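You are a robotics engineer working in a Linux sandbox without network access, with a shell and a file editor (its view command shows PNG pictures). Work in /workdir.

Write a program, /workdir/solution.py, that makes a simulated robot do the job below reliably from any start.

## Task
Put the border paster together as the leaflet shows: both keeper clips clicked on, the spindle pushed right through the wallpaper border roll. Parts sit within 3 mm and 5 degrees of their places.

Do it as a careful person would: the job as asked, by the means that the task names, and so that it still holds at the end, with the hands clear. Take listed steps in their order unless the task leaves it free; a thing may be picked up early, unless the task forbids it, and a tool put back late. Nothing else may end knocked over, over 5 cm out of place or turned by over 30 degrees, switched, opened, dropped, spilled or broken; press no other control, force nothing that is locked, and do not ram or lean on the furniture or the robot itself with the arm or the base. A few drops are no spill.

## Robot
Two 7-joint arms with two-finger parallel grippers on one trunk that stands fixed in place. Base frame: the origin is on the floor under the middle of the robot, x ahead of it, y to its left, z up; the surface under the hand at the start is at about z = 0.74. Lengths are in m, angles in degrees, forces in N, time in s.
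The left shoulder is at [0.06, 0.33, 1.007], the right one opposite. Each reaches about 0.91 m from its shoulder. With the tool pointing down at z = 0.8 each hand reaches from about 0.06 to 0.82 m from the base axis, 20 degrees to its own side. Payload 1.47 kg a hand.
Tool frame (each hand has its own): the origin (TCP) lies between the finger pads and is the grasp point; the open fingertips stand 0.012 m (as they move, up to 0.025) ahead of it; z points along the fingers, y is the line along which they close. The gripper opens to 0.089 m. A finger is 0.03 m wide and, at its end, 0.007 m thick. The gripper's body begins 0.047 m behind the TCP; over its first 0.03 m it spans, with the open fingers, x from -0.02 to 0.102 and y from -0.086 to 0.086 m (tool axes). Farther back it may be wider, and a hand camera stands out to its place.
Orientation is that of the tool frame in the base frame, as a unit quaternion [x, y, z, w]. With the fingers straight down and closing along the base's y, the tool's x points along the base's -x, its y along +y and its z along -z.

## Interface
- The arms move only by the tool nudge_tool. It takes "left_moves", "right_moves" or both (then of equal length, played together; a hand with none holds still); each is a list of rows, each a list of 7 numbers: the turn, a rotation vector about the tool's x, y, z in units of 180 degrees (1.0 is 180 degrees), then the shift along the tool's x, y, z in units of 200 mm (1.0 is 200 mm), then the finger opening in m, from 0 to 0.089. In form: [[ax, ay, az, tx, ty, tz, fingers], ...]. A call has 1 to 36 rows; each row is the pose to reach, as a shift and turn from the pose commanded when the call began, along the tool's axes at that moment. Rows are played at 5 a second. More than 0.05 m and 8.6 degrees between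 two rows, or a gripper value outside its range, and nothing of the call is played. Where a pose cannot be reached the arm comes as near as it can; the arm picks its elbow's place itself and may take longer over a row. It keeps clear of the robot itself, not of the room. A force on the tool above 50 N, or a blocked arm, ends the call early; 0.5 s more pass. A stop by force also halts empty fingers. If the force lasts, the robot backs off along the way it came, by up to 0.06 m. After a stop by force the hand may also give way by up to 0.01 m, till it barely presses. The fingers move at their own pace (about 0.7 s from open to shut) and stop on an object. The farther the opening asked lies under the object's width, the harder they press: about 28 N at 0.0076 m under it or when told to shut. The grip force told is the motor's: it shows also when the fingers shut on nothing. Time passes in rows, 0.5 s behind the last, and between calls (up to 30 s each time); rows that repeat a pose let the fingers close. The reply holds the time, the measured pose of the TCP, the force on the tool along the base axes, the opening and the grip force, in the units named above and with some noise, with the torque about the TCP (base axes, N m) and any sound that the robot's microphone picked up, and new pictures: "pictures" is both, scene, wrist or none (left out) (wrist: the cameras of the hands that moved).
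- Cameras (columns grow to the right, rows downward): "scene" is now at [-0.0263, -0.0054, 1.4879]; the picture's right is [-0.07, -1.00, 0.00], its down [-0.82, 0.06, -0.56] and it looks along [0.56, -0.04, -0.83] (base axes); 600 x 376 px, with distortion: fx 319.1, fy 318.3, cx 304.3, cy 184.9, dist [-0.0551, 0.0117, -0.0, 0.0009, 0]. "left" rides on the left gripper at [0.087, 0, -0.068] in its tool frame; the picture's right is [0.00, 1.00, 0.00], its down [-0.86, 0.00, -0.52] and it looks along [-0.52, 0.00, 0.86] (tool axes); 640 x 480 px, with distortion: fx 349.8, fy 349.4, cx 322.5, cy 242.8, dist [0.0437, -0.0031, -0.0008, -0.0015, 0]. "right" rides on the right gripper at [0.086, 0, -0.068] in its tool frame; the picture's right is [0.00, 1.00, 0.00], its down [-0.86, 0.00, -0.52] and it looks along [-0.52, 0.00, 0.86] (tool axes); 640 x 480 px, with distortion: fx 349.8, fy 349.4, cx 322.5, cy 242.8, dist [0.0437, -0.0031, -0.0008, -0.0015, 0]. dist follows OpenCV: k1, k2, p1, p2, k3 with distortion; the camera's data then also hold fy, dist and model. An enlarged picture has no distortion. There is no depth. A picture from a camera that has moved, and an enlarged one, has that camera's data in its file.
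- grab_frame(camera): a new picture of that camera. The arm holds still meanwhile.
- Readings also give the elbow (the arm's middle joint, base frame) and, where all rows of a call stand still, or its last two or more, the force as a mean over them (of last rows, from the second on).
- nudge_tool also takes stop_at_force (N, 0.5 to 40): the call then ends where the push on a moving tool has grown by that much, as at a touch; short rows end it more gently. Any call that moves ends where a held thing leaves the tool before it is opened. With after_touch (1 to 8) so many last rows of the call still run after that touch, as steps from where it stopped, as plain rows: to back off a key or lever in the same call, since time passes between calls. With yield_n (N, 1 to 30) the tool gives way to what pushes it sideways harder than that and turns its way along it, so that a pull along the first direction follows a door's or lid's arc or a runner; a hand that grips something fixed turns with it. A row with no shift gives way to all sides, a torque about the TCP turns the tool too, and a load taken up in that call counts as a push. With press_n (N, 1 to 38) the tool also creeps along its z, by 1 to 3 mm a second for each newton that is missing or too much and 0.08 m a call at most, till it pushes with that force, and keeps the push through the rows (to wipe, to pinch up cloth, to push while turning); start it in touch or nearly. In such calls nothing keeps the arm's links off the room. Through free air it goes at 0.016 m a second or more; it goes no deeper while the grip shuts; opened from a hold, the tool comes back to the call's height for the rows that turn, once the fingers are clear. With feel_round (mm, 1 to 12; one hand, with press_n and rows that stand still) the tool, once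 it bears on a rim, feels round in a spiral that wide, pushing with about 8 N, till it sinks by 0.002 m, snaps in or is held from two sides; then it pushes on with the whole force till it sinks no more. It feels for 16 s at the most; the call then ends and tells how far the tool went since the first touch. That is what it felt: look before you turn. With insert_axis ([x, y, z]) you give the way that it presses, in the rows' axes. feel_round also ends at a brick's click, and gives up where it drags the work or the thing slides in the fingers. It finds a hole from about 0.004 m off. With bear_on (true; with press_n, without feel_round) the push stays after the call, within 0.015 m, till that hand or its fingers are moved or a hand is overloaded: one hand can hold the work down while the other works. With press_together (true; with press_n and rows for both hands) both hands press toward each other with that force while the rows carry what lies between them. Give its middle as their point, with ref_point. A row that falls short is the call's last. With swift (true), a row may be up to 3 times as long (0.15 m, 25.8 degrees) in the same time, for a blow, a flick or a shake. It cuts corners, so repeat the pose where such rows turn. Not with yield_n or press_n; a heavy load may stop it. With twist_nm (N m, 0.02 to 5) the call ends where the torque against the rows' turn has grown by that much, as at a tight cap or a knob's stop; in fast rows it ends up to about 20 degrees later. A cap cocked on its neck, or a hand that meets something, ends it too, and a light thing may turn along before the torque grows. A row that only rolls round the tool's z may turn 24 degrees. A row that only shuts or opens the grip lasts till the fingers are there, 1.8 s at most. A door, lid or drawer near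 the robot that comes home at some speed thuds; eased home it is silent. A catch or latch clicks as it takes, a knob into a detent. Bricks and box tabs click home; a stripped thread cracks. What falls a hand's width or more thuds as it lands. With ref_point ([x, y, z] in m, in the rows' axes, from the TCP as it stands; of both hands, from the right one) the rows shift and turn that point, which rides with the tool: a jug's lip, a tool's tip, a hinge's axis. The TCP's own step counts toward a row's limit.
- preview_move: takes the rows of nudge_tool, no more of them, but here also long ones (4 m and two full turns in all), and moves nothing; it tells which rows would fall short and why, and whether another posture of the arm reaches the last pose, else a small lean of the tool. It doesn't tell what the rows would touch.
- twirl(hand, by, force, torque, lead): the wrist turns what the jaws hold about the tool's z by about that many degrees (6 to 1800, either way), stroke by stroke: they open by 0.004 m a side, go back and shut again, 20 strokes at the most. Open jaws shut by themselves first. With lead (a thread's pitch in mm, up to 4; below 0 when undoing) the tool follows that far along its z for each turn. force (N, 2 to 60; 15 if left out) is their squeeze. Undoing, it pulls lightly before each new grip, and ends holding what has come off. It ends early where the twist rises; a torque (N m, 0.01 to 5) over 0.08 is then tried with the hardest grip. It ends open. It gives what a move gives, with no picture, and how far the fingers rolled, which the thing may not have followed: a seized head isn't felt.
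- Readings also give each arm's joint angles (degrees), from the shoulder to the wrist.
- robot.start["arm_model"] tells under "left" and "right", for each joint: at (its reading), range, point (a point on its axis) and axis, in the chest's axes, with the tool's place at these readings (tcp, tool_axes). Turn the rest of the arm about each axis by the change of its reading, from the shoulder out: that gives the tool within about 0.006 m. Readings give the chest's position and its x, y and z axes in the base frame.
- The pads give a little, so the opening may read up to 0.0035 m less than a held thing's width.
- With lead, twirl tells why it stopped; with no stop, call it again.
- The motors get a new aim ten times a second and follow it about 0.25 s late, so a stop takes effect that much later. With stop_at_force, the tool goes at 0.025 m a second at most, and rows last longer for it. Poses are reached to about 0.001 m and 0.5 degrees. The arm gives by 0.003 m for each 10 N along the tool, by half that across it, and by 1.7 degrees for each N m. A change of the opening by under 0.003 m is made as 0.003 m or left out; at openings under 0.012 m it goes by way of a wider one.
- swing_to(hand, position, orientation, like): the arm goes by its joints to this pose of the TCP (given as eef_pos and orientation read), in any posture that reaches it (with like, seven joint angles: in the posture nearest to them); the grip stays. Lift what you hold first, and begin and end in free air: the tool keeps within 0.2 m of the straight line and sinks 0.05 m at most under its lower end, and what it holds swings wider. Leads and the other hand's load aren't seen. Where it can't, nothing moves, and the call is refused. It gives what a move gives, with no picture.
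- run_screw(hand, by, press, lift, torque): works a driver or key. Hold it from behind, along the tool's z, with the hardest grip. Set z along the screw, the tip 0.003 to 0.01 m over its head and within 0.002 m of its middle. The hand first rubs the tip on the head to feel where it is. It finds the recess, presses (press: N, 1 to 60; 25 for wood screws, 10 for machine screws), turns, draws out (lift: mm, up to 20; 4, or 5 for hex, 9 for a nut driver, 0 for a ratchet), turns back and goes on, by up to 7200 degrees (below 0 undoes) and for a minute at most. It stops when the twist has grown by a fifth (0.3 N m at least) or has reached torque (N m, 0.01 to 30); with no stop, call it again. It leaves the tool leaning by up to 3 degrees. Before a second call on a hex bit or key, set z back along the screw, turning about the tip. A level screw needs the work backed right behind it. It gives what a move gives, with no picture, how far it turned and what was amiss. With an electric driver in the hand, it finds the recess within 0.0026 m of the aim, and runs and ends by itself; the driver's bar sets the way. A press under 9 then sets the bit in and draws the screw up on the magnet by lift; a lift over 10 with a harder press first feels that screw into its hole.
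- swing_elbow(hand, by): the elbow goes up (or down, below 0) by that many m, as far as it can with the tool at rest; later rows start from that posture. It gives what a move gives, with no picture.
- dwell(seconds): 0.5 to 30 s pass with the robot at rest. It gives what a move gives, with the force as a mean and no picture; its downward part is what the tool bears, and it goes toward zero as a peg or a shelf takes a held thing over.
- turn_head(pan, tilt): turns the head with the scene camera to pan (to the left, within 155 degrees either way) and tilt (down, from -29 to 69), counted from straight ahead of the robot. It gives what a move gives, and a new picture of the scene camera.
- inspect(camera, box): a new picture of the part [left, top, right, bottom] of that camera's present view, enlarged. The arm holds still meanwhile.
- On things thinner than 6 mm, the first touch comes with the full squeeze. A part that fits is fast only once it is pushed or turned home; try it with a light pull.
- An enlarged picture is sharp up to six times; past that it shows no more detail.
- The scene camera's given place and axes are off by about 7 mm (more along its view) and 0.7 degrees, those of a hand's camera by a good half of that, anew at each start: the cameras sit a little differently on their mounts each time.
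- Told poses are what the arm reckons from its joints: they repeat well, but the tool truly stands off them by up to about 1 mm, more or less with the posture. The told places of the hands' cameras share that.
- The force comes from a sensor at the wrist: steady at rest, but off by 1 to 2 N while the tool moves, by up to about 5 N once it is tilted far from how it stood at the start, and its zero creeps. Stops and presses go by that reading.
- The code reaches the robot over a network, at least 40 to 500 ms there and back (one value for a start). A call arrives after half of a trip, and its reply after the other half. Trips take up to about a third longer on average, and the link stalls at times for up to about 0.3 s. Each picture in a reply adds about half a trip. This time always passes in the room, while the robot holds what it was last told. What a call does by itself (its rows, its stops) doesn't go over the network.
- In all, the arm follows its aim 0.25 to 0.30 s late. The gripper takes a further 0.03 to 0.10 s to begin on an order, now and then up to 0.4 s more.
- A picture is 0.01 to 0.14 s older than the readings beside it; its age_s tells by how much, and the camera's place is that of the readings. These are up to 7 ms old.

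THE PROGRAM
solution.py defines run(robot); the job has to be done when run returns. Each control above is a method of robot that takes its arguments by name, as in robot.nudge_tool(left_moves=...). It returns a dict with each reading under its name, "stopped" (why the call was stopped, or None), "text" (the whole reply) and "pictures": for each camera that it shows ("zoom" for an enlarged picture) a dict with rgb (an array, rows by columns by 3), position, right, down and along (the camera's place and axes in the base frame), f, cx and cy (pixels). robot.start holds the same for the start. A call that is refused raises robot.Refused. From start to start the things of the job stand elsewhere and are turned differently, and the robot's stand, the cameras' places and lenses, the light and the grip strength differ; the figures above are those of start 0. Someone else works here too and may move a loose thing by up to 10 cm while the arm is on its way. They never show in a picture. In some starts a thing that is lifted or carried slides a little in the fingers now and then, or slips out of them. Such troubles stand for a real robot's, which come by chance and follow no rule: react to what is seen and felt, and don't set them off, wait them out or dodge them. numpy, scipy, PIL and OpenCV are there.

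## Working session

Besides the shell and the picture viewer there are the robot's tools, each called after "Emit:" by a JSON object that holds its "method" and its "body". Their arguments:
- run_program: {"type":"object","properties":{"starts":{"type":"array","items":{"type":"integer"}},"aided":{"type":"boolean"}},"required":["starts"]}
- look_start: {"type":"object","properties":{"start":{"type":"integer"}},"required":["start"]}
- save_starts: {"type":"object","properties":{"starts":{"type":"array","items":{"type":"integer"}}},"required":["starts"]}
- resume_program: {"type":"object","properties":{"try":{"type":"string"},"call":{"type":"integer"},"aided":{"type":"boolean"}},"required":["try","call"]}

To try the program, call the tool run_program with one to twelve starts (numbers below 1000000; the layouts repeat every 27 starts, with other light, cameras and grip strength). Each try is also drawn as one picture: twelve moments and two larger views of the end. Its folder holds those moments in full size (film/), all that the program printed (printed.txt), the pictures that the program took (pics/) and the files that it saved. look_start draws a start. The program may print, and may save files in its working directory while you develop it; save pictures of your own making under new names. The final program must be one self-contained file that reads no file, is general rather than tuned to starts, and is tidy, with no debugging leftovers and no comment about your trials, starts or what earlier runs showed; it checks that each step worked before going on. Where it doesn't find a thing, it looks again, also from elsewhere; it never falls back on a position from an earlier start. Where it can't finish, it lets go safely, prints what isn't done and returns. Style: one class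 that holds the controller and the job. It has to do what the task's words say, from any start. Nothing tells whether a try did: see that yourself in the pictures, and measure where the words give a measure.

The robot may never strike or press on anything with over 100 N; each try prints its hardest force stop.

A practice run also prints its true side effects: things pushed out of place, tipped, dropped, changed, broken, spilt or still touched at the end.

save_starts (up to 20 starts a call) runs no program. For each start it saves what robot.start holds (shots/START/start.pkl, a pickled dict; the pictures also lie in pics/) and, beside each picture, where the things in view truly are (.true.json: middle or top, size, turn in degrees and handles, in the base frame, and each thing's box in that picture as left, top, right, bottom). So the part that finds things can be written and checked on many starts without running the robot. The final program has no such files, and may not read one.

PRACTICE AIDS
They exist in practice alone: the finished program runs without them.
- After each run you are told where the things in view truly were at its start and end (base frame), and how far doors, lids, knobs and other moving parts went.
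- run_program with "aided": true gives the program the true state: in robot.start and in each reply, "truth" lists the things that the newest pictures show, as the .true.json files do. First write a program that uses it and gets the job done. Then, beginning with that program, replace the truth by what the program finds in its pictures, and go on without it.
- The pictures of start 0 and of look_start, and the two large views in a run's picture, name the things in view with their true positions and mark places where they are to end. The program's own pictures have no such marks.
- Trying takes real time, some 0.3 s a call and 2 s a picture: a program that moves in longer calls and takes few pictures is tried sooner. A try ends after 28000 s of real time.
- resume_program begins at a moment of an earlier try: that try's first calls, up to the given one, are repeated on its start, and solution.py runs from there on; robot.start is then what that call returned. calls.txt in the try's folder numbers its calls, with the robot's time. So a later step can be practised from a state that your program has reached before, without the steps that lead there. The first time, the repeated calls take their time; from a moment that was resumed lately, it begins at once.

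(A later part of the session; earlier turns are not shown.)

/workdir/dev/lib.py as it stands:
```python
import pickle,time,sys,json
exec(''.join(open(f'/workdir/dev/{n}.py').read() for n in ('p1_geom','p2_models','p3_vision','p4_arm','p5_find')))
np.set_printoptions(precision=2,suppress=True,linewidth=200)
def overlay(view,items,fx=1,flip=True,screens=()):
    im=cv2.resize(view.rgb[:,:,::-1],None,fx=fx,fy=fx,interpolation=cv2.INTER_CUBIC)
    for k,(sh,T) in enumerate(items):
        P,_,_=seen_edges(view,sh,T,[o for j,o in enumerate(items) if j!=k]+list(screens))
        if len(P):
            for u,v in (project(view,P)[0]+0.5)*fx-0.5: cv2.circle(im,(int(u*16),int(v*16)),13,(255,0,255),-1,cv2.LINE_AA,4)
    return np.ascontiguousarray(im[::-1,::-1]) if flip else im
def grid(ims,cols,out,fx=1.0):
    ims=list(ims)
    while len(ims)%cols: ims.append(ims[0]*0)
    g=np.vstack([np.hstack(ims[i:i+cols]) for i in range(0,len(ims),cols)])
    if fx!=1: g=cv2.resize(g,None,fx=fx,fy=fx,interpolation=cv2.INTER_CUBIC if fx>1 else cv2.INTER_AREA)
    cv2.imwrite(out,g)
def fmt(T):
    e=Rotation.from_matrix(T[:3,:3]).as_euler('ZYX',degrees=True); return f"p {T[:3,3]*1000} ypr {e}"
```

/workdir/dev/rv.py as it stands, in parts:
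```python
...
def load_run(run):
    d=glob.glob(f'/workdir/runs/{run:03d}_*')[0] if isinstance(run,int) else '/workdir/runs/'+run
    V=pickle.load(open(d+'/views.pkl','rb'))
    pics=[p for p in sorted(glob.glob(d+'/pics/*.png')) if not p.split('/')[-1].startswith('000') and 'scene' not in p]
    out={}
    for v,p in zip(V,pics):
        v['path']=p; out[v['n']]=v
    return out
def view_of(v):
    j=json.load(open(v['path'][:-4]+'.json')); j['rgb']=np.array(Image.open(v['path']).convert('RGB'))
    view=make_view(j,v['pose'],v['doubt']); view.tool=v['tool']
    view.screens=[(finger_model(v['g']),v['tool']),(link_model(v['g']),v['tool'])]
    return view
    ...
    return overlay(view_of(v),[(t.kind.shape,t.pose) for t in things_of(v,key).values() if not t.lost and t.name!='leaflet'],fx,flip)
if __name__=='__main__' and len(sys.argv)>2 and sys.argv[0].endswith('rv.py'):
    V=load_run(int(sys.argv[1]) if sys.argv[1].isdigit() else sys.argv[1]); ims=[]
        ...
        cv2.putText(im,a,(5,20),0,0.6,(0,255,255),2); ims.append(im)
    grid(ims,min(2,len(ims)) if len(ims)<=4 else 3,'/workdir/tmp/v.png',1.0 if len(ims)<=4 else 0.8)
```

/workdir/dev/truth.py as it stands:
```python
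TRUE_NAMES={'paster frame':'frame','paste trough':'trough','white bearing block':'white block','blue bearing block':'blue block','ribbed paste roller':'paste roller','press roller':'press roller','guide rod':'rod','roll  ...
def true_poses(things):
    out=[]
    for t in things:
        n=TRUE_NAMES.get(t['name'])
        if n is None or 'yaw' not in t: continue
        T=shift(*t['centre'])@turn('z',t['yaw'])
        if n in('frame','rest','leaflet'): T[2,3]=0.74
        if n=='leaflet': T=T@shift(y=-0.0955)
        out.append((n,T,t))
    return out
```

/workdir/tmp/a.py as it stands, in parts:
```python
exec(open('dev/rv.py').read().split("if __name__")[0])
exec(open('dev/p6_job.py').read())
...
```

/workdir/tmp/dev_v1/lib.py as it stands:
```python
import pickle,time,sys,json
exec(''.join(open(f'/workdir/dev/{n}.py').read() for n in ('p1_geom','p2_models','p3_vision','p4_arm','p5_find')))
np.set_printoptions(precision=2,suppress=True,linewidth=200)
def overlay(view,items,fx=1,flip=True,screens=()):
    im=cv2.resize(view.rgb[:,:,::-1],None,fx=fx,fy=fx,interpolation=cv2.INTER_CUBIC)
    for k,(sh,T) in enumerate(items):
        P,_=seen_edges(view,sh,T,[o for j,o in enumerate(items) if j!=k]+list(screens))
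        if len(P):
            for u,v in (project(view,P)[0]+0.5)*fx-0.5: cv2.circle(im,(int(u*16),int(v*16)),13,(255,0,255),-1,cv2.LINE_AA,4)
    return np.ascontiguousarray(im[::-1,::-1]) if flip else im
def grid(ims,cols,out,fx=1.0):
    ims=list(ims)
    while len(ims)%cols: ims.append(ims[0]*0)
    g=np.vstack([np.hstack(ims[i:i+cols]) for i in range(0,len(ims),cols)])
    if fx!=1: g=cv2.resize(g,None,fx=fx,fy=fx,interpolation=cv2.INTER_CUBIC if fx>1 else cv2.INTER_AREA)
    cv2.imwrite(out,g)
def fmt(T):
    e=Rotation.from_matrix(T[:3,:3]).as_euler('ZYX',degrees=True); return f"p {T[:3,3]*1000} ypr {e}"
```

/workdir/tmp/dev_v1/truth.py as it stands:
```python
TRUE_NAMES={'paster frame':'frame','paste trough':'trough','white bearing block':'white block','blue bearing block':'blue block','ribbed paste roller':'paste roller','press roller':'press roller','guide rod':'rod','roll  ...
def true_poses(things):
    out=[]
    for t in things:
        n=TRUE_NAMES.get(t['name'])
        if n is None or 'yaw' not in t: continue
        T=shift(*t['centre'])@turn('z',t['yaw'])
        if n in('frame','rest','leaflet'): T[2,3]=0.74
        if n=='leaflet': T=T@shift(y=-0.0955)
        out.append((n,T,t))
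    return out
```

```bash
cd /workdir; ls runs; for d in runs/01[3-6]*; do echo == $d; grep -vE "held 0\.[89]|held 1|took|STEP|fitted 0\.[89]|fitted 1" $d/log.txt | cut -c1-330; done
```

```text
002_start0
003_start0
004_start0
005_start0
006_start0
007_start0
008_start0
009_start0
010_start0
011_start0
012_start0
013_start0
013_start1
013_start5
013_start9
== runs/013_start0
[11]   #5 discover  new frame[-11, 5, 2] unfound ['leaflet']
[11]   #6 discover  new leaflet? unfound []
[20]   #8 discover  new frame[1, 1, -5] unfound []
[31] mount right [-0.6, 4.8, -4.4, 0.1, -0.0, 0.3] table 0.7406 frame [478.68 -29.4  740.55] -89.7 [0, 0, 1]
[51] mount left [-1.1, -0.3, 2.9, -0.4, -0.5, 0.5] table 0.74 frame [478.44 -29.37 740.03] -89.68 [-1, 0, 0]
[65]   #32 discover  new rest? unfound []
[65]   #32 discover  new clip 1[0, 0, 0] white block 1[0, 0, 0] spindle[0, 1, 0] blue block 1[0, 0, 0] roll[-1, 1, 6] paste roller[5, -2, 10] press roller[-1, 0, -3] wiper[0, 0, 0] trough[0, -1, 0] clip 2[1, 0, 0] white block 2[-1, 1, 0] rod[-2, -2, 0] blue block 2[0, -1, 0] unfound []
[139]    #69 feel 6 stop short 57.5 [-0.1, 0.2, -0.1]
[139]    #70 stop stopped in row 12 (right hand): it sank and bears again, or is held from two sides; the co [-2.0, -2.0, 2.5]
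[149]    #70 ROUND ['the right tool went since the first touch: [-0.0013, -0.0023, 0.0002]', 'stopped in row 12 (right hand): it sank and bears again, or is held from two sides; the commanded pose is now the measured one'] [-2.0, -2.0, 2.5]
[149]   #71 held 0.54/76 slid [0.4, -0.1, 0.0] frame [1.3, -0.3, -0.1, -0.0, -0.0, 0.5] off [-0.1, -0.7, 0.3, 0.4, 0.8, -0.3] lag [0.0, 0.0, 0.0]
[190]   #99 observe paste roller [0, 1, 1] moved paste roller11
[203]    #106 stop stopped in row 4 (right hand): the held thing left the tool; the commanded pose is now the [-0.2, 0.3, 0.1]
[205] PRINT Setback: the paste roller slipped out of the fingers.
[205] SEARCH paste roller #106
[209]   #109 discover paste roller new paste roller[0, 0, -2] unfound []
[209]   #109 observe paste roller [0, 0, -2] moved paste roller43
[276] ASIDE blue block 1 #146 [ 508. -211.  757.] -89
[299]    #157 feel 4 stop short 2.2 [0.1, 0.3, 0.2]
[364]   #197 discover clip 1 new pot? unfound []
[379]    #205 feel 6 stop short 9.6 [-0.1, 0.5, -0.1]
[379]    #206 stop stopped in row 12 (right hand): it sank and bears again, or is held from two sides; the co [1.0, 1.2, -0.8]
[379]    #206 heard: snap
[388]    #206 ROUND ['the right tool went since the first touch: [-0.0021, -0.0025, -0.0013]', 'heard: snap', 'stopped in row 12 (right hand): it sank and bears again, or is held from two sides; the commanded pose is now the measured one'] [1.0, 1.2, -0.8]
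[414]    #222 feel 6 stop short 9.2 [1.1, 2.5, -0.8]
[432]    #223 ROUND ['the right tool went since the first touch: [0.0012, 0.0011, -0.0004]'] [-8.3, -5.2, 8.7]
[434]    #225 feel 5 ran short 5.7 [-4.2, -2.3, -1.3]
[439] PRINT Setback: the arm did not get to its pose.
[448]   #232 observe clip 2 [-1, 0, 2] moved
[455]   #235 observe clip 2 [0, 0, 2] moved
[467]    #242 feel 6 stop short 3.7 [-0.1, 0.0, 0.9]
[467]    #243 heard: snap
[470]    #243 feel 28 stop short 12.8 [-0.5, 0.4, 0.6]
[509] ASIDE spindle #267 [360. 230. 772.] -78
[532]    #278 feel 4 stop short 1.8 [0.6, 0.2, 0.1]
[535]   #282 observe spindle [0, -1, -2] moved
[543]   #285 observe rod [-3, -1, 2] moved
[567]    #298 feel 6 ran short 2.3 [0.2, -0.6, 2.6]
[579]   #307 observe roll [1, 0, 3] moved roll4 pot5
[590]   #313 held 0.76/381 slid [-0.6, 0.7, 2.2] frame [0.0, 0.8, 0.6, 0.0, 0.1, -0.0] off [-0.8, -0.4, 96.0, -0.2, -2.1, -0.1] lag [-0.0, 0.3, -0.2]
[595]   #315 held 0.76/384 slid [0.0, 0.4, -0.7] off [0.1, 0.0, 18.9, 0.1, 0.7, -0.1] lag [-0.0, -0.1, -0.8]
[598]    #316 feel 6 ran short 2.8 [-1.3, -0.3, 3.1]
[598]   #317 held 0.72/374 slid [-0.1, 0.5, -0.8] off [-0.6, 0.6, 0.8, 0.1, 1.1, -0.0] lag [-0.4, 0.6, 2.7]
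[603]   #321 fitted 0.70/416 [-0.4, 0.7, 1.5, 0.0, 1.8, -0.1] true [0, -1, 0]
[613]   #326 observe spindle [0, -1, -2] moved
[641]    #338 feel 5 stop short 69.0 [0.4, 2.3, -3.6]
[645]    #341 feel 5 stop short 66.2 [1.3, 2.2, -4.4]
[647]    #343 feel 8 ran short 2.9 [-0.5, 0.4, -2.5]
[649]    #344 feel 5 stop short 61.5 [1.0, 2.3, -4.0]
[651]    #346 feel 8 ran short 2.7 [0.1, -0.2, -3.3]
[656]    #347 feel 5 stop short 23.7 [0.9, 1.5, -5.8]
[656]   #348 held 0.68/62 slid [0.1, -0.2, 0.6] off [22.7, -0.0, -3.9, -0.3, -0.8, -0.3] lag [0.1, 0.1, -2.8]
[658]    #349 feel 8 ran short 2.3 [-0.2, 3.3, -5.5]
[659]    #350 feel 5 stop short 28.2 [-0.6, 1.7, -4.3]
[659]   #351 held 0.74/76 slid [0.2, -0.0, -0.8] off [27.3, -0.1, 0.2, 0.2, 1.6, 0.2] lag [-0.1, -0.0, -2.6]
[661]    #352 feel 8 ran short 2.8 [-1.0, 0.9, -5.5]
[664]    #353 feel 5 stop short 23.2 [0.2, 1.2, -5.2]
[664]   #354 held 0.70/54 slid [0.2, -0.2, 0.9] off [22.2, 0.2, -4.1, 0.0, -1.5, -0.1] lag [-0.1, 0.9, -2.1]
[667]    #356 feel 5 stop short 27.3 [0.3, 1.6, -2.7]
[667]   #357 held 0.78/72 slid [0.2, -0.1, -0.2] off [26.2, -1.2, -2.7, 0.0, -0.6, 0.8] lag [0.1, 0.1, -1.6]
[671]    #359 feel 5 stop short 23.6 [0.4, 0.6, -4.0]
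[671]   #360 held 0.70/66 slid [0.1, -0.0, -0.5] off [22.1, 0.8, -2.7, 0.1, -0.6, -0.7] lag [-0.0, -0.4, -1.5]
[682] PRINT Setback: the spindle does not go through.
[693]    #368 feel 4 stop short 3.8 [0.4, 0.7, 0.4]
[715]   #382 held 0.79/112 slid [-0.6, -0.2, -0.3] off [192.5, -0.3, 40.3, -0.1, -0.1, 0.1] lag [-0.1, -0.1, 0.4]
[717]   #384 held 0.79/112 slid [0.1, -0.0, -0.5] off [192.2, -0.3, -0.7, -0.1, -0.6, 0.1] lag [0.1, -0.0, 0.2]
[720]    #385 feel 5 stop short 180.3 [0.5, -0.6, -1.0]
[720]   #386 held 0.79/112 slid [0.0, -0.0, -0.3] off [179.3, -0.0, -0.8, -0.1, -0.5, 0.1] lag [0.1, 0.2, 0.0]
[724]    #388 feel 5 stop short 180.7 [0.6, -0.1, -0.8]
[738]    #392 feel 5 stop short 36.8 [0.2, 2.2, -4.0]
[738]   #393 held 0.67/82 slid [0.0, -0.0, -0.2] off [36.0, -0.3, 0.9, 0.2, 1.3, 0.1] lag [0.0, 0.0, -1.3]
[743]    #395 feel 5 stop short 22.2 [0.2, 1.7, -3.8]
[743]   #396 held 0.48/42 slid [-1.3, -0.5, -0.2] off [22.8, -0.2, -3.4, 0.2, -1.5, 0.1] lag [0.1, -0.4, -1.6]
[747]    #398 feel 5 stop short 19.1 [-0.1, 1.9, -4.2]
[747]   #399 held 0.45/40 slid [0.1, -0.0, -0.2] off [17.9, -0.0, 2.2, 0.2, 2.5, 0.1] lag [-0.0, -0.2, -1.7]
[751]    #401 feel 5 stop short 23.6 [0.1, 1.5, -3.3]
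[751]   #402 held 0.43/44 slid [0.6, -0.0, -0.2] off [22.2, 0.1, -5.0, 0.3, -2.8, -0.0] lag [0.1, 0.1, -0.4]
[756]    #404 feel 5 stop short 3.6 [1.2, -0.7, -6.0]
[760]    #407 feel 5 stop short 3.2 [-0.3, -0.5, -3.9]
[760]   #408 held 0.71/14 slid [0.0, -0.0, -0.1] off [2.2, 0.4, -1.3, -0.0, -0.1, -0.4] lag [0.1, -0.4, -1.0]
[772] PRINT Setback: the spindle does not go through.
[782]    #416 feel 4 stop short 2.7 [-0.1, 0.2, 0.4]
[790]   #422 observe spindle [0, -2, -1] moved
[819]    #434 feel 5 stop short 46.2 [0.5, 2.2, -3.6]
[819]   #435 held 0.76/90 slid [0.1, -0.1, -0.6] off [45.1, -0.4, -2.0, -0.1, -0.5, 0.1] lag [0.1, -0.1, -1.2]
[824]    #437 feel 5 stop short 43.2 [0.3, 1.8, -3.7]
[824]   #438 held 0.78/90 slid [0.1, -0.1, -0.6] off [42.2, -0.3, -2.4, -0.1, -0.7, 0.1] lag [0.0, -0.1, -1.3]
[828]    #440 feel 5 stop short 37.3 [-0.2, 1.9, -3.9]
[828]   #441 held 0.73/86 slid [0.1, 0.0, -1.3] off [36.4, -0.1, -1.6, 0.1, 0.1, -0.0] lag [-0.0, 0.1, -1.7]
[831]    #443 feel 5 stop short 50.5 [-0.7, 1.0, -3.6]
[834]    #446 feel 5 stop short 53.2 [0.4, 1.7, -3.4]
[840]    #449 feel 5 stop short 35.5 [0.4, 2.4, -3.7]
[840]   #450 held 0.61/85 slid [0.2, 0.0, 0.1] off [34.5, -0.1, -7.4, -0.0, -3.7, 0.1] lag [-0.0, 0.2, -1.2]
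[844]    #452 feel 5 stop short 30.6 [1.8, 3.2, -8.4]
[846]    #454 feel 8 ran short 3.1 [-0.5, 5.4, -9.0]
[847]    #455 feel 5 stop short 40.2 [-1.2, -0.1, -7.6]
[847]   #456 held 0.78/91 slid [0.1, -0.1, -0.0] frame [1.1, -0.8, 0.0, -0.0, 0.0, -0.7] off [37.4, -0.4, -3.1, -0.3, -1.3, 0.6] lag [0.3, -1.8, -1.0]
[849]    #457 feel 8 ran short 3.9 [-2.4, 4.8, -8.5]
[858]    #458 feel 8 ran short 4.0 [0.1, 0.8, -0.8]
[858] PRINT Setback: the spindle does not go through.
[860] PRINT Setback: the arm did not get to its pose.
[869]    #463 feel 4 stop short 2.5 [0.2, 0.8, 1.3]
[896]    #480 feel 5 stop short 181.4 [0.0, -0.4, -0.3]
[900]    #483 feel 5 stop short 181.6 [0.1, -0.5, -0.5]
[914]    #487 feel 5 stop short 23.6 [-2.5, -0.7, -1.8]
[914]   #488 held 0.51/59 slid [-0.8, -0.6, -0.2] frame [0.7, -0.6, -0.1, 0.0, -0.0, -0.4] off [22.4, 0.1, 0.9, -0.2, 0.8, 0.5] lag [-0.1, -0.6, -1.1]
[920]    #490 feel 5 stop short 2.9 [-0.2, -0.2, -3.0]
[924]    #493 feel 5 stop short 2.7 [-0.8, -0.2, -3.5]
[924]   #494 held 0.69/16 slid [-0.0, -0.0, -0.1] off [1.7, 0.2, 2.7, 0.0, 2.2, 0.0] lag [-0.0, 0.2, -0.8]
[928]    #496 feel 5 stop short 3.0 [-1.0, -0.7, -0.2]
[931]    #499 feel 5 ran short 2.2 [-1.9, -3.1, -1.4]
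[938] PRINT The paster is put together.
[938] END cpu 110
== runs/013_start1
[10]   #5 discover  new frame[11, -6, 10] leaflet? unfound []
[17]   #7 discover  new frame[2, -4, 0] unfound []
[22]   #9 discover  new unfound ['frame']
[25]   #11 discover  new unfound ['frame']
[29]   #13 discover  new unfound ['frame']
[36]   #15 discover  new unfound ['frame']
[41]   #17 discover  new unfound ['frame']
[41] mount right [-1.0, -2.7, -1.0, 0.1, 0.1, -0.0] table 0.7397 frame [422.14   7.93 739.73] -89.26 [1, 0, 0]
[63] mount left [-3.9, 0.6, 8.0, 0.5, 0.3, 0.2] table 0.7405 frame [420.35   8.34 740.5 ] -89.12 [-1, 0, 1]
[77]   #35 discover  new rest? unfound []
[77]   #35 discover  new paste roller[-1, 0, -3] clip 1[2, -1, 0] rod[-1, 1, 2] spindle[0, 1, 0] wiper[2, 0, 0] white block 1[1, 0, 0] blue block 1[0, -1, 0] trough[1, 0, 1] press roller[0, 0, -2] white block 2[2, 0, 0] blue block 2[2, -1, 0] roll[237, 598, 4] unfound ['clip 2']
[77] SEARCH clip 2 #35
[96]   #37 discover clip 2 new unfound ['frame', 'trough', 'clip 2']
[101]   #39 discover clip 2 new unfound ['frame', 'trough', 'clip 2', 'blue block 1', 'white block 1']
[108]   #41 discover clip 2 new unfound ['frame', 'trough', 'clip 2', 'blue block 1', 'white block 1']
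[114]   #43 discover clip 2 new unfound ['frame', 'clip 2', 'blue block 1', 'white block 1']
[118]   #45 discover clip 2 new unfound ['frame', 'clip 2', 'blue block 1', 'white block 1']
[123]   #47 discover clip 2 new unfound ['frame', 'clip 1', 'clip 2', 'blue block 1', 'blue block 2', 'white block 1', 'white block 2']
[130]   #50 discover clip 2 new unfound ['clip 1', 'clip 2', 'blue block 2', 'white block 1', 'white block 2']
[137]   #53 discover clip 2 new unfound ['trough', 'wiper', 'clip 1', 'clip 2', 'blue block 2', 'white block 1', 'white block 2']
[143]   #56 discover clip 2 new unfound ['trough', 'wiper', 'clip 1', 'clip 2', 'blue block 2', 'white block 1', 'white block 2']
[149]   #59 discover clip 2 new unfound ['wiper', 'clip 1', 'clip 2', 'blue block 2', 'white block 1', 'white block 2']
[154]   #62 discover clip 2 new unfound ['wiper', 'clip 1', 'clip 2', 'blue block 2', 'white block 1', 'white block 2']
[159]   #65 discover clip 2 new unfound ['wiper', 'clip 1', 'clip 2', 'blue block 2', 'white block 1', 'white block 2']
[164]   #68 discover clip 2 new unfound ['wiper', 'clip 1', 'clip 2', 'blue block 2', 'white block 1', 'white block 2']
[168]   #70 discover clip 2 new unfound ['wiper', 'clip 1', 'clip 2', 'blue block 2', 'white block 2']
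[170]   #72 discover clip 2 new wiper[1, 54, 0] unfound ['clip 1', 'clip 2', 'blue block 2', 'white block 2']
[170]   #72 observe clip 2  moved wiper53
[177]   #75 discover clip 2 new unfound ['clip 1', 'clip 2', 'blue block 2', 'white block 1', 'white block 2']
[184]   #78 discover clip 2 new unfound ['clip 1', 'clip 2', 'blue block 2', 'white block 1', 'white block 2']
[192]   #81 discover clip 2 new unfound ['trough', 'wiper', 'clip 1', 'clip 2', 'blue block 2', 'white block 1', 'white block 2']
[200]   #84 discover clip 2 new unfound ['trough', 'wiper', 'clip 1', 'clip 2', 'blue block 2', 'white block 1', 'white block 2']
[207]   #87 discover clip 2 new unfound ['trough', 'wiper', 'clip 1', 'clip 2', 'blue block 2', 'white block 1', 'white block 2']
[214]   #90 discover clip 2 new unfound ['trough', 'wiper', 'clip 1', 'clip 2', 'blue block 2', 'white block 1', 'white block 2']
[221]   #93 discover clip 2 new unfound ['trough', 'wiper', 'clip 1', 'clip 2', 'blue block 2', 'white block 1', 'white block 2']
[228]   #96 discover clip 2 new unfound ['trough', 'wiper', 'clip 1', 'clip 2', 'blue block 2', 'white block 1', 'white block 2']
[235]   #98 discover clip 2 new unfound ['trough', 'wiper', 'clip 1', 'clip 2', 'blue block 2', 'white block 2']
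[238]   #100 discover clip 2 new unfound ['trough', 'wiper', 'clip 1', 'clip 2', 'blue block 2', 'white block 2']
[245]   #103 discover clip 2 new unfound ['trough', 'wiper', 'clip 1', 'clip 2', 'blue block 2', 'white block 1', 'white block 2']
[252]   #106 discover clip 2 new unfound ['trough', 'wiper', 'clip 1', 'clip 2', 'blue block 2', 'white block 1', 'white block 2']
[259]   #109 discover clip 2 new unfound ['trough', 'wiper', 'clip 1', 'clip 2', 'blue block 2', 'white block 1', 'white block 2']
[266]   #112 discover clip 2 new unfound ['trough', 'wiper', 'clip 1', 'clip 2', 'blue block 2', 'white block 1', 'white block 2']
[274]   #115 discover clip 2 new unfound ['trough', 'wiper', 'clip 1', 'clip 2', 'blue block 2', 'white block 1', 'white block 2']
[281]   #118 discover clip 2 new unfound ['trough', 'wiper', 'clip 1', 'clip 2', 'blue block 2', 'white block 1', 'white block 2']
[287]   #121 discover clip 2 new unfound ['trough', 'wiper', 'clip 1', 'clip 2', 'blue block 2', 'white block 1', 'white block 2']
[294]   #124 discover clip 2 new unfound ['trough', 'wiper', 'clip 1', 'clip 2', 'blue block 2', 'white block 1', 'white block 2']
[294] Traceback (most recent call last):
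  File "solution.py", line 1772, in run
    try: MAIN(JOB)
         ~~~~^^^^^
  File "solution.py", line 1776, in <lambda>
    MAIN = lambda job: job.run()
                       ~~~~~~~^^
  File "solution.py", line 1637, in run
    self.survey()
    ~~~~~~~~~~~^^
  File "solution.py", line 1252, in survey
    self.search(name)
    ~~~~~~~~~~~^^^^^^
  File "solution.py", line 1697, in g
    r = f(self, *a, **k)
  File "solution.py", line 1209, in search
    raise RuntimeError(f"the {name} is nowhere to be seen")
RuntimeError: the clip 2 is nowhere to be seen

[294] END cpu 65
== runs/013_start5
[11]   #5 discover  new frame[-3, 8, -1] leaflet? unfound []
[19]   #7 discover  new frame[-3, 5, 8] unfound []
[24]   #9 discover  new frame[5, -4, 11] unfound []
[31] mount right [4.6, -0.1, 11.0, 0.0, -0.2, -0.0] table 0.7414 frame [425.91  77.71 741.44] 14.7 [0, 0, 1]
[45]   #18 discover  new frame[3, -6, 10] unfound []
[55] mount left [-0.7, 1.2, 11.4, -0.3, 0.4, -0.2] table 0.7409 frame [425.92  78.18 740.87] 14.87 [0, 0, 1]
[72]   #31 discover  new unfound ['rest']
[72]   #31 discover  new clip 1[2, -1, 1] white block 1[1, 0, 1] wiper[1, -1, 1] paste roller[0, 1, -3] blue block 1[1, -1, 1] roll[1, 0, 3] trough[2, 0, 1] spindle[3, -9, -23] pot? clip 2[1, -1, 1] white block 2[1, 0, 1] blue block 2[2, 0, 1] press roller[-4, 15, -18] rod[0, 3, -2] rest[0, 1, 1] unfound []
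[177]    #74 feel 6 stop short 15.2 [-1.4, -0.9, 0.6]
[178] PRINT Setback: the fingers missed the white block 1.
[178] SEARCH white block 1 #75
[194]    #82 feel 6 stop short 6.1 [-0.6, -0.1, -0.3]
[195] PRINT Setback: the fingers missed the white block 1.
[195] SEARCH white block 1 #83
[225]    #96 feel 6 ran short 2.3 [-2.3, -1.1, 3.9]
[231]   #101 fitted 0.79/177 [0.4, 0.4, 0.7, 0.2, -0.7, 0.3] true [1, 0, 0]
[241]   #106 discover paste roller new press roller[1, 1, -1] unfound []
[241]   #106 observe paste roller [1, 2, 0] moved press roller23
[261]   #115 held 0.79/219 slid [0.1, -0.3, -0.2] off [0.7, 0.5, 26.7, 0.0, -0.4, -0.2] lag [0.5, 0.1, 0.8]
[392]    #182 feel 6 stop short 2.1 [0.1, -0.1, 0.8]
[392]    #183 heard: snap
[394]    #183 feel 28 ran short 11.4 [-7.4, 6.2, 22.5]
[428]    #200 feel 6 stop short 9.2 [0.1, 0.1, 0.1]
[428]    #201 stop stopped in row 12 (left hand): it sank and bears again, or is held from two sides; the com [0.8, -0.6, -0.7]
[428]    #201 heard: snap
[438]    #201 ROUND ['the left tool went since the first touch: [-0.0013, 0.0001, -0.0014]', 'heard: snap', 'stopped in row 12 (left hand): it sank and bears again, or is held from two sides; the commanded pose is now the measured one'] [0.8, -0.6, -0.7]
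[458]   #210 discover wiper new unfound ['wiper']
[458] PRINT Setback: the wiper is not where it was seen.
[458] SEARCH wiper #210
[471]   #215 discover wiper new unfound ['wiper']
[471] PRINT Setback: the wiper is not where it was seen.
[471] SEARCH wiper #215
[484]   #220 discover wiper new unfound ['wiper']
[484] PRINT Setback: the wiper is not where it was seen.
[484] SEARCH wiper #220
[497]   #225 discover wiper new unfound ['wiper']
[497] PRINT Setback: the wiper is not where it was seen.
[497] SEARCH wiper #225
[510]   #230 discover wiper new unfound ['wiper']
[510] PRINT Setback: the wiper is not where it was seen.
[510] SEARCH wiper #230
[523]   #235 discover wiper new unfound ['wiper']
[523] PRINT Setback: the wiper is not where it was seen.
[526] PRINT Not done: wiper, rod, roll, spindle
[526] END cpu 95
== runs/013_start9
[11]   #5 discover  new leaflet? frame[0, 3, 4] unfound []
[29] mount right [2.0, 1.8, -0.8, -0.3, -0.1, -0.5] table 0.7406 frame [416.69   0.01 740.6 ] 89.18 [0, 1, 1]
[52] mount left [-0.2, -0.9, 0.7, 0.4, 0.5, -0.2] table 0.7405 frame [417.12  -0.37 740.52] 89.09 [0, 1, 1]
[68]   #31 discover  new rest? unfound []
[68]   #31 discover  new paste roller[-1, -1, -2] white block 1[1, 1, 0] wiper[1, 1, 0] clip 1[0, -1, 0] roll[1, 1, 6] blue block 1[0, 0, 0] pot? trough[2, -2, 1] rod[441, -483, 4] white block 2[1, 1, 0] press roller[0, -1, -1] clip 2[1, 1, 0] blue block 2[1, 0, 0] unfound ['spindle']
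[68] SEARCH spindle #31
[91]   #33 discover spindle new unfound ['spindle']
[96]   #35 discover spindle new unfound ['spindle']
[102]   #37 discover spindle new unfound ['spindle']
[108]   #39 discover spindle new unfound ['spindle']
[113]   #41 discover spindle new spindle[108, -160, -25] unfound []
[113]   #41 observe spindle [108, -160, -25] moved
[141]   #55 held 0.77/287 slid [2.3, -0.3, -0.6] off [3.0, -0.2, 0.1, -0.2, 0.5, 0.1] lag [0.1, -0.0, 1.6]
[146]   #58 held 0.79/342 slid [-2.3, 0.4, 0.6] off [-2.2, -0.4, 19.8, -0.1, -0.7, 0.0] lag [0.0, -0.2, 0.1]
[150]   #60 held 0.78/285 slid [2.3, -0.3, -0.6] off [2.5, -0.1, 0.1, -0.1, 0.5, 0.1] lag [0.4, -0.4, 1.2]
[155]   #63 held 0.79/343 slid [-2.3, 0.4, 0.6] off [-2.3, -0.4, 19.4, -0.1, -0.7, 0.0] lag [-0.2, -0.2, -0.3]
[158]   #65 held 0.79/293 slid [0.1, -0.0, 0.1] off [0.9, 0.5, -0.2, -0.1, -0.2, 0.0] lag [0.0, 0.4, 1.6]
[171]   #74 discover white block 1 new unfound ['white block 1']
[171] PRINT Setback: the white block 1 is not where it was seen.
[171] SEARCH white block 1 #74
[174]   #76 observe white block 1 [0, 1, 0] moved roll4
[180]   #79 discover white block 1 new unfound ['white block 1']
[180]   #79 observe white block 1 [0, 1, 0] moved roll4
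[180] PRINT Setback: the white block 1 is not where it was seen.
[180] SEARCH white block 1 #79
[190]   #84 discover white block 1 new unfound ['white block 1']
[190] PRINT Setback: the white block 1 is not where it was seen.
[190] SEARCH white block 1 #84
[199]   #89 discover white block 1 new unfound ['white block 1']
[199] PRINT Setback: the white block 1 is not where it was seen.
[199] SEARCH white block 1 #89
[208]   #94 discover white block 1 new unfound ['white block 1']
[208] PRINT Setback: the white block 1 is not where it was seen.
[208] SEARCH white block 1 #94
[218]   #99 discover white block 1 new unfound ['white block 1']
[218] PRINT Setback: the white block 1 is not where it was seen.
[222] PRINT Not done: white block, white block, paste roller, blue block, blue block, press roller, clip, clip, wiper, rod, roll, spindle
[222] END cpu 48
```

```bash
cd /workdir; python3 - <<'EOF'
exec(open('dev/rv.py').read().split("if __name__")[0])
ims=[]
for run,ns in (('013_start1',(9,39,35)),('013_start5',(210,27)),('013_start9',(74,))):
    V=load_run(run)
    for n in ns:
        n=min(V,key=lambda k:abs(k-n)); im=view_of(V[n]).rgb[:,:,::-1].copy(); cv2.putText(im,f'{run} {n}',(5,20),0,0.6,(0,255,255),2); ims.append(im)
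grid(ims,3,'tmp/v.png',0.75)
EOF
```

```text
(no output)
```

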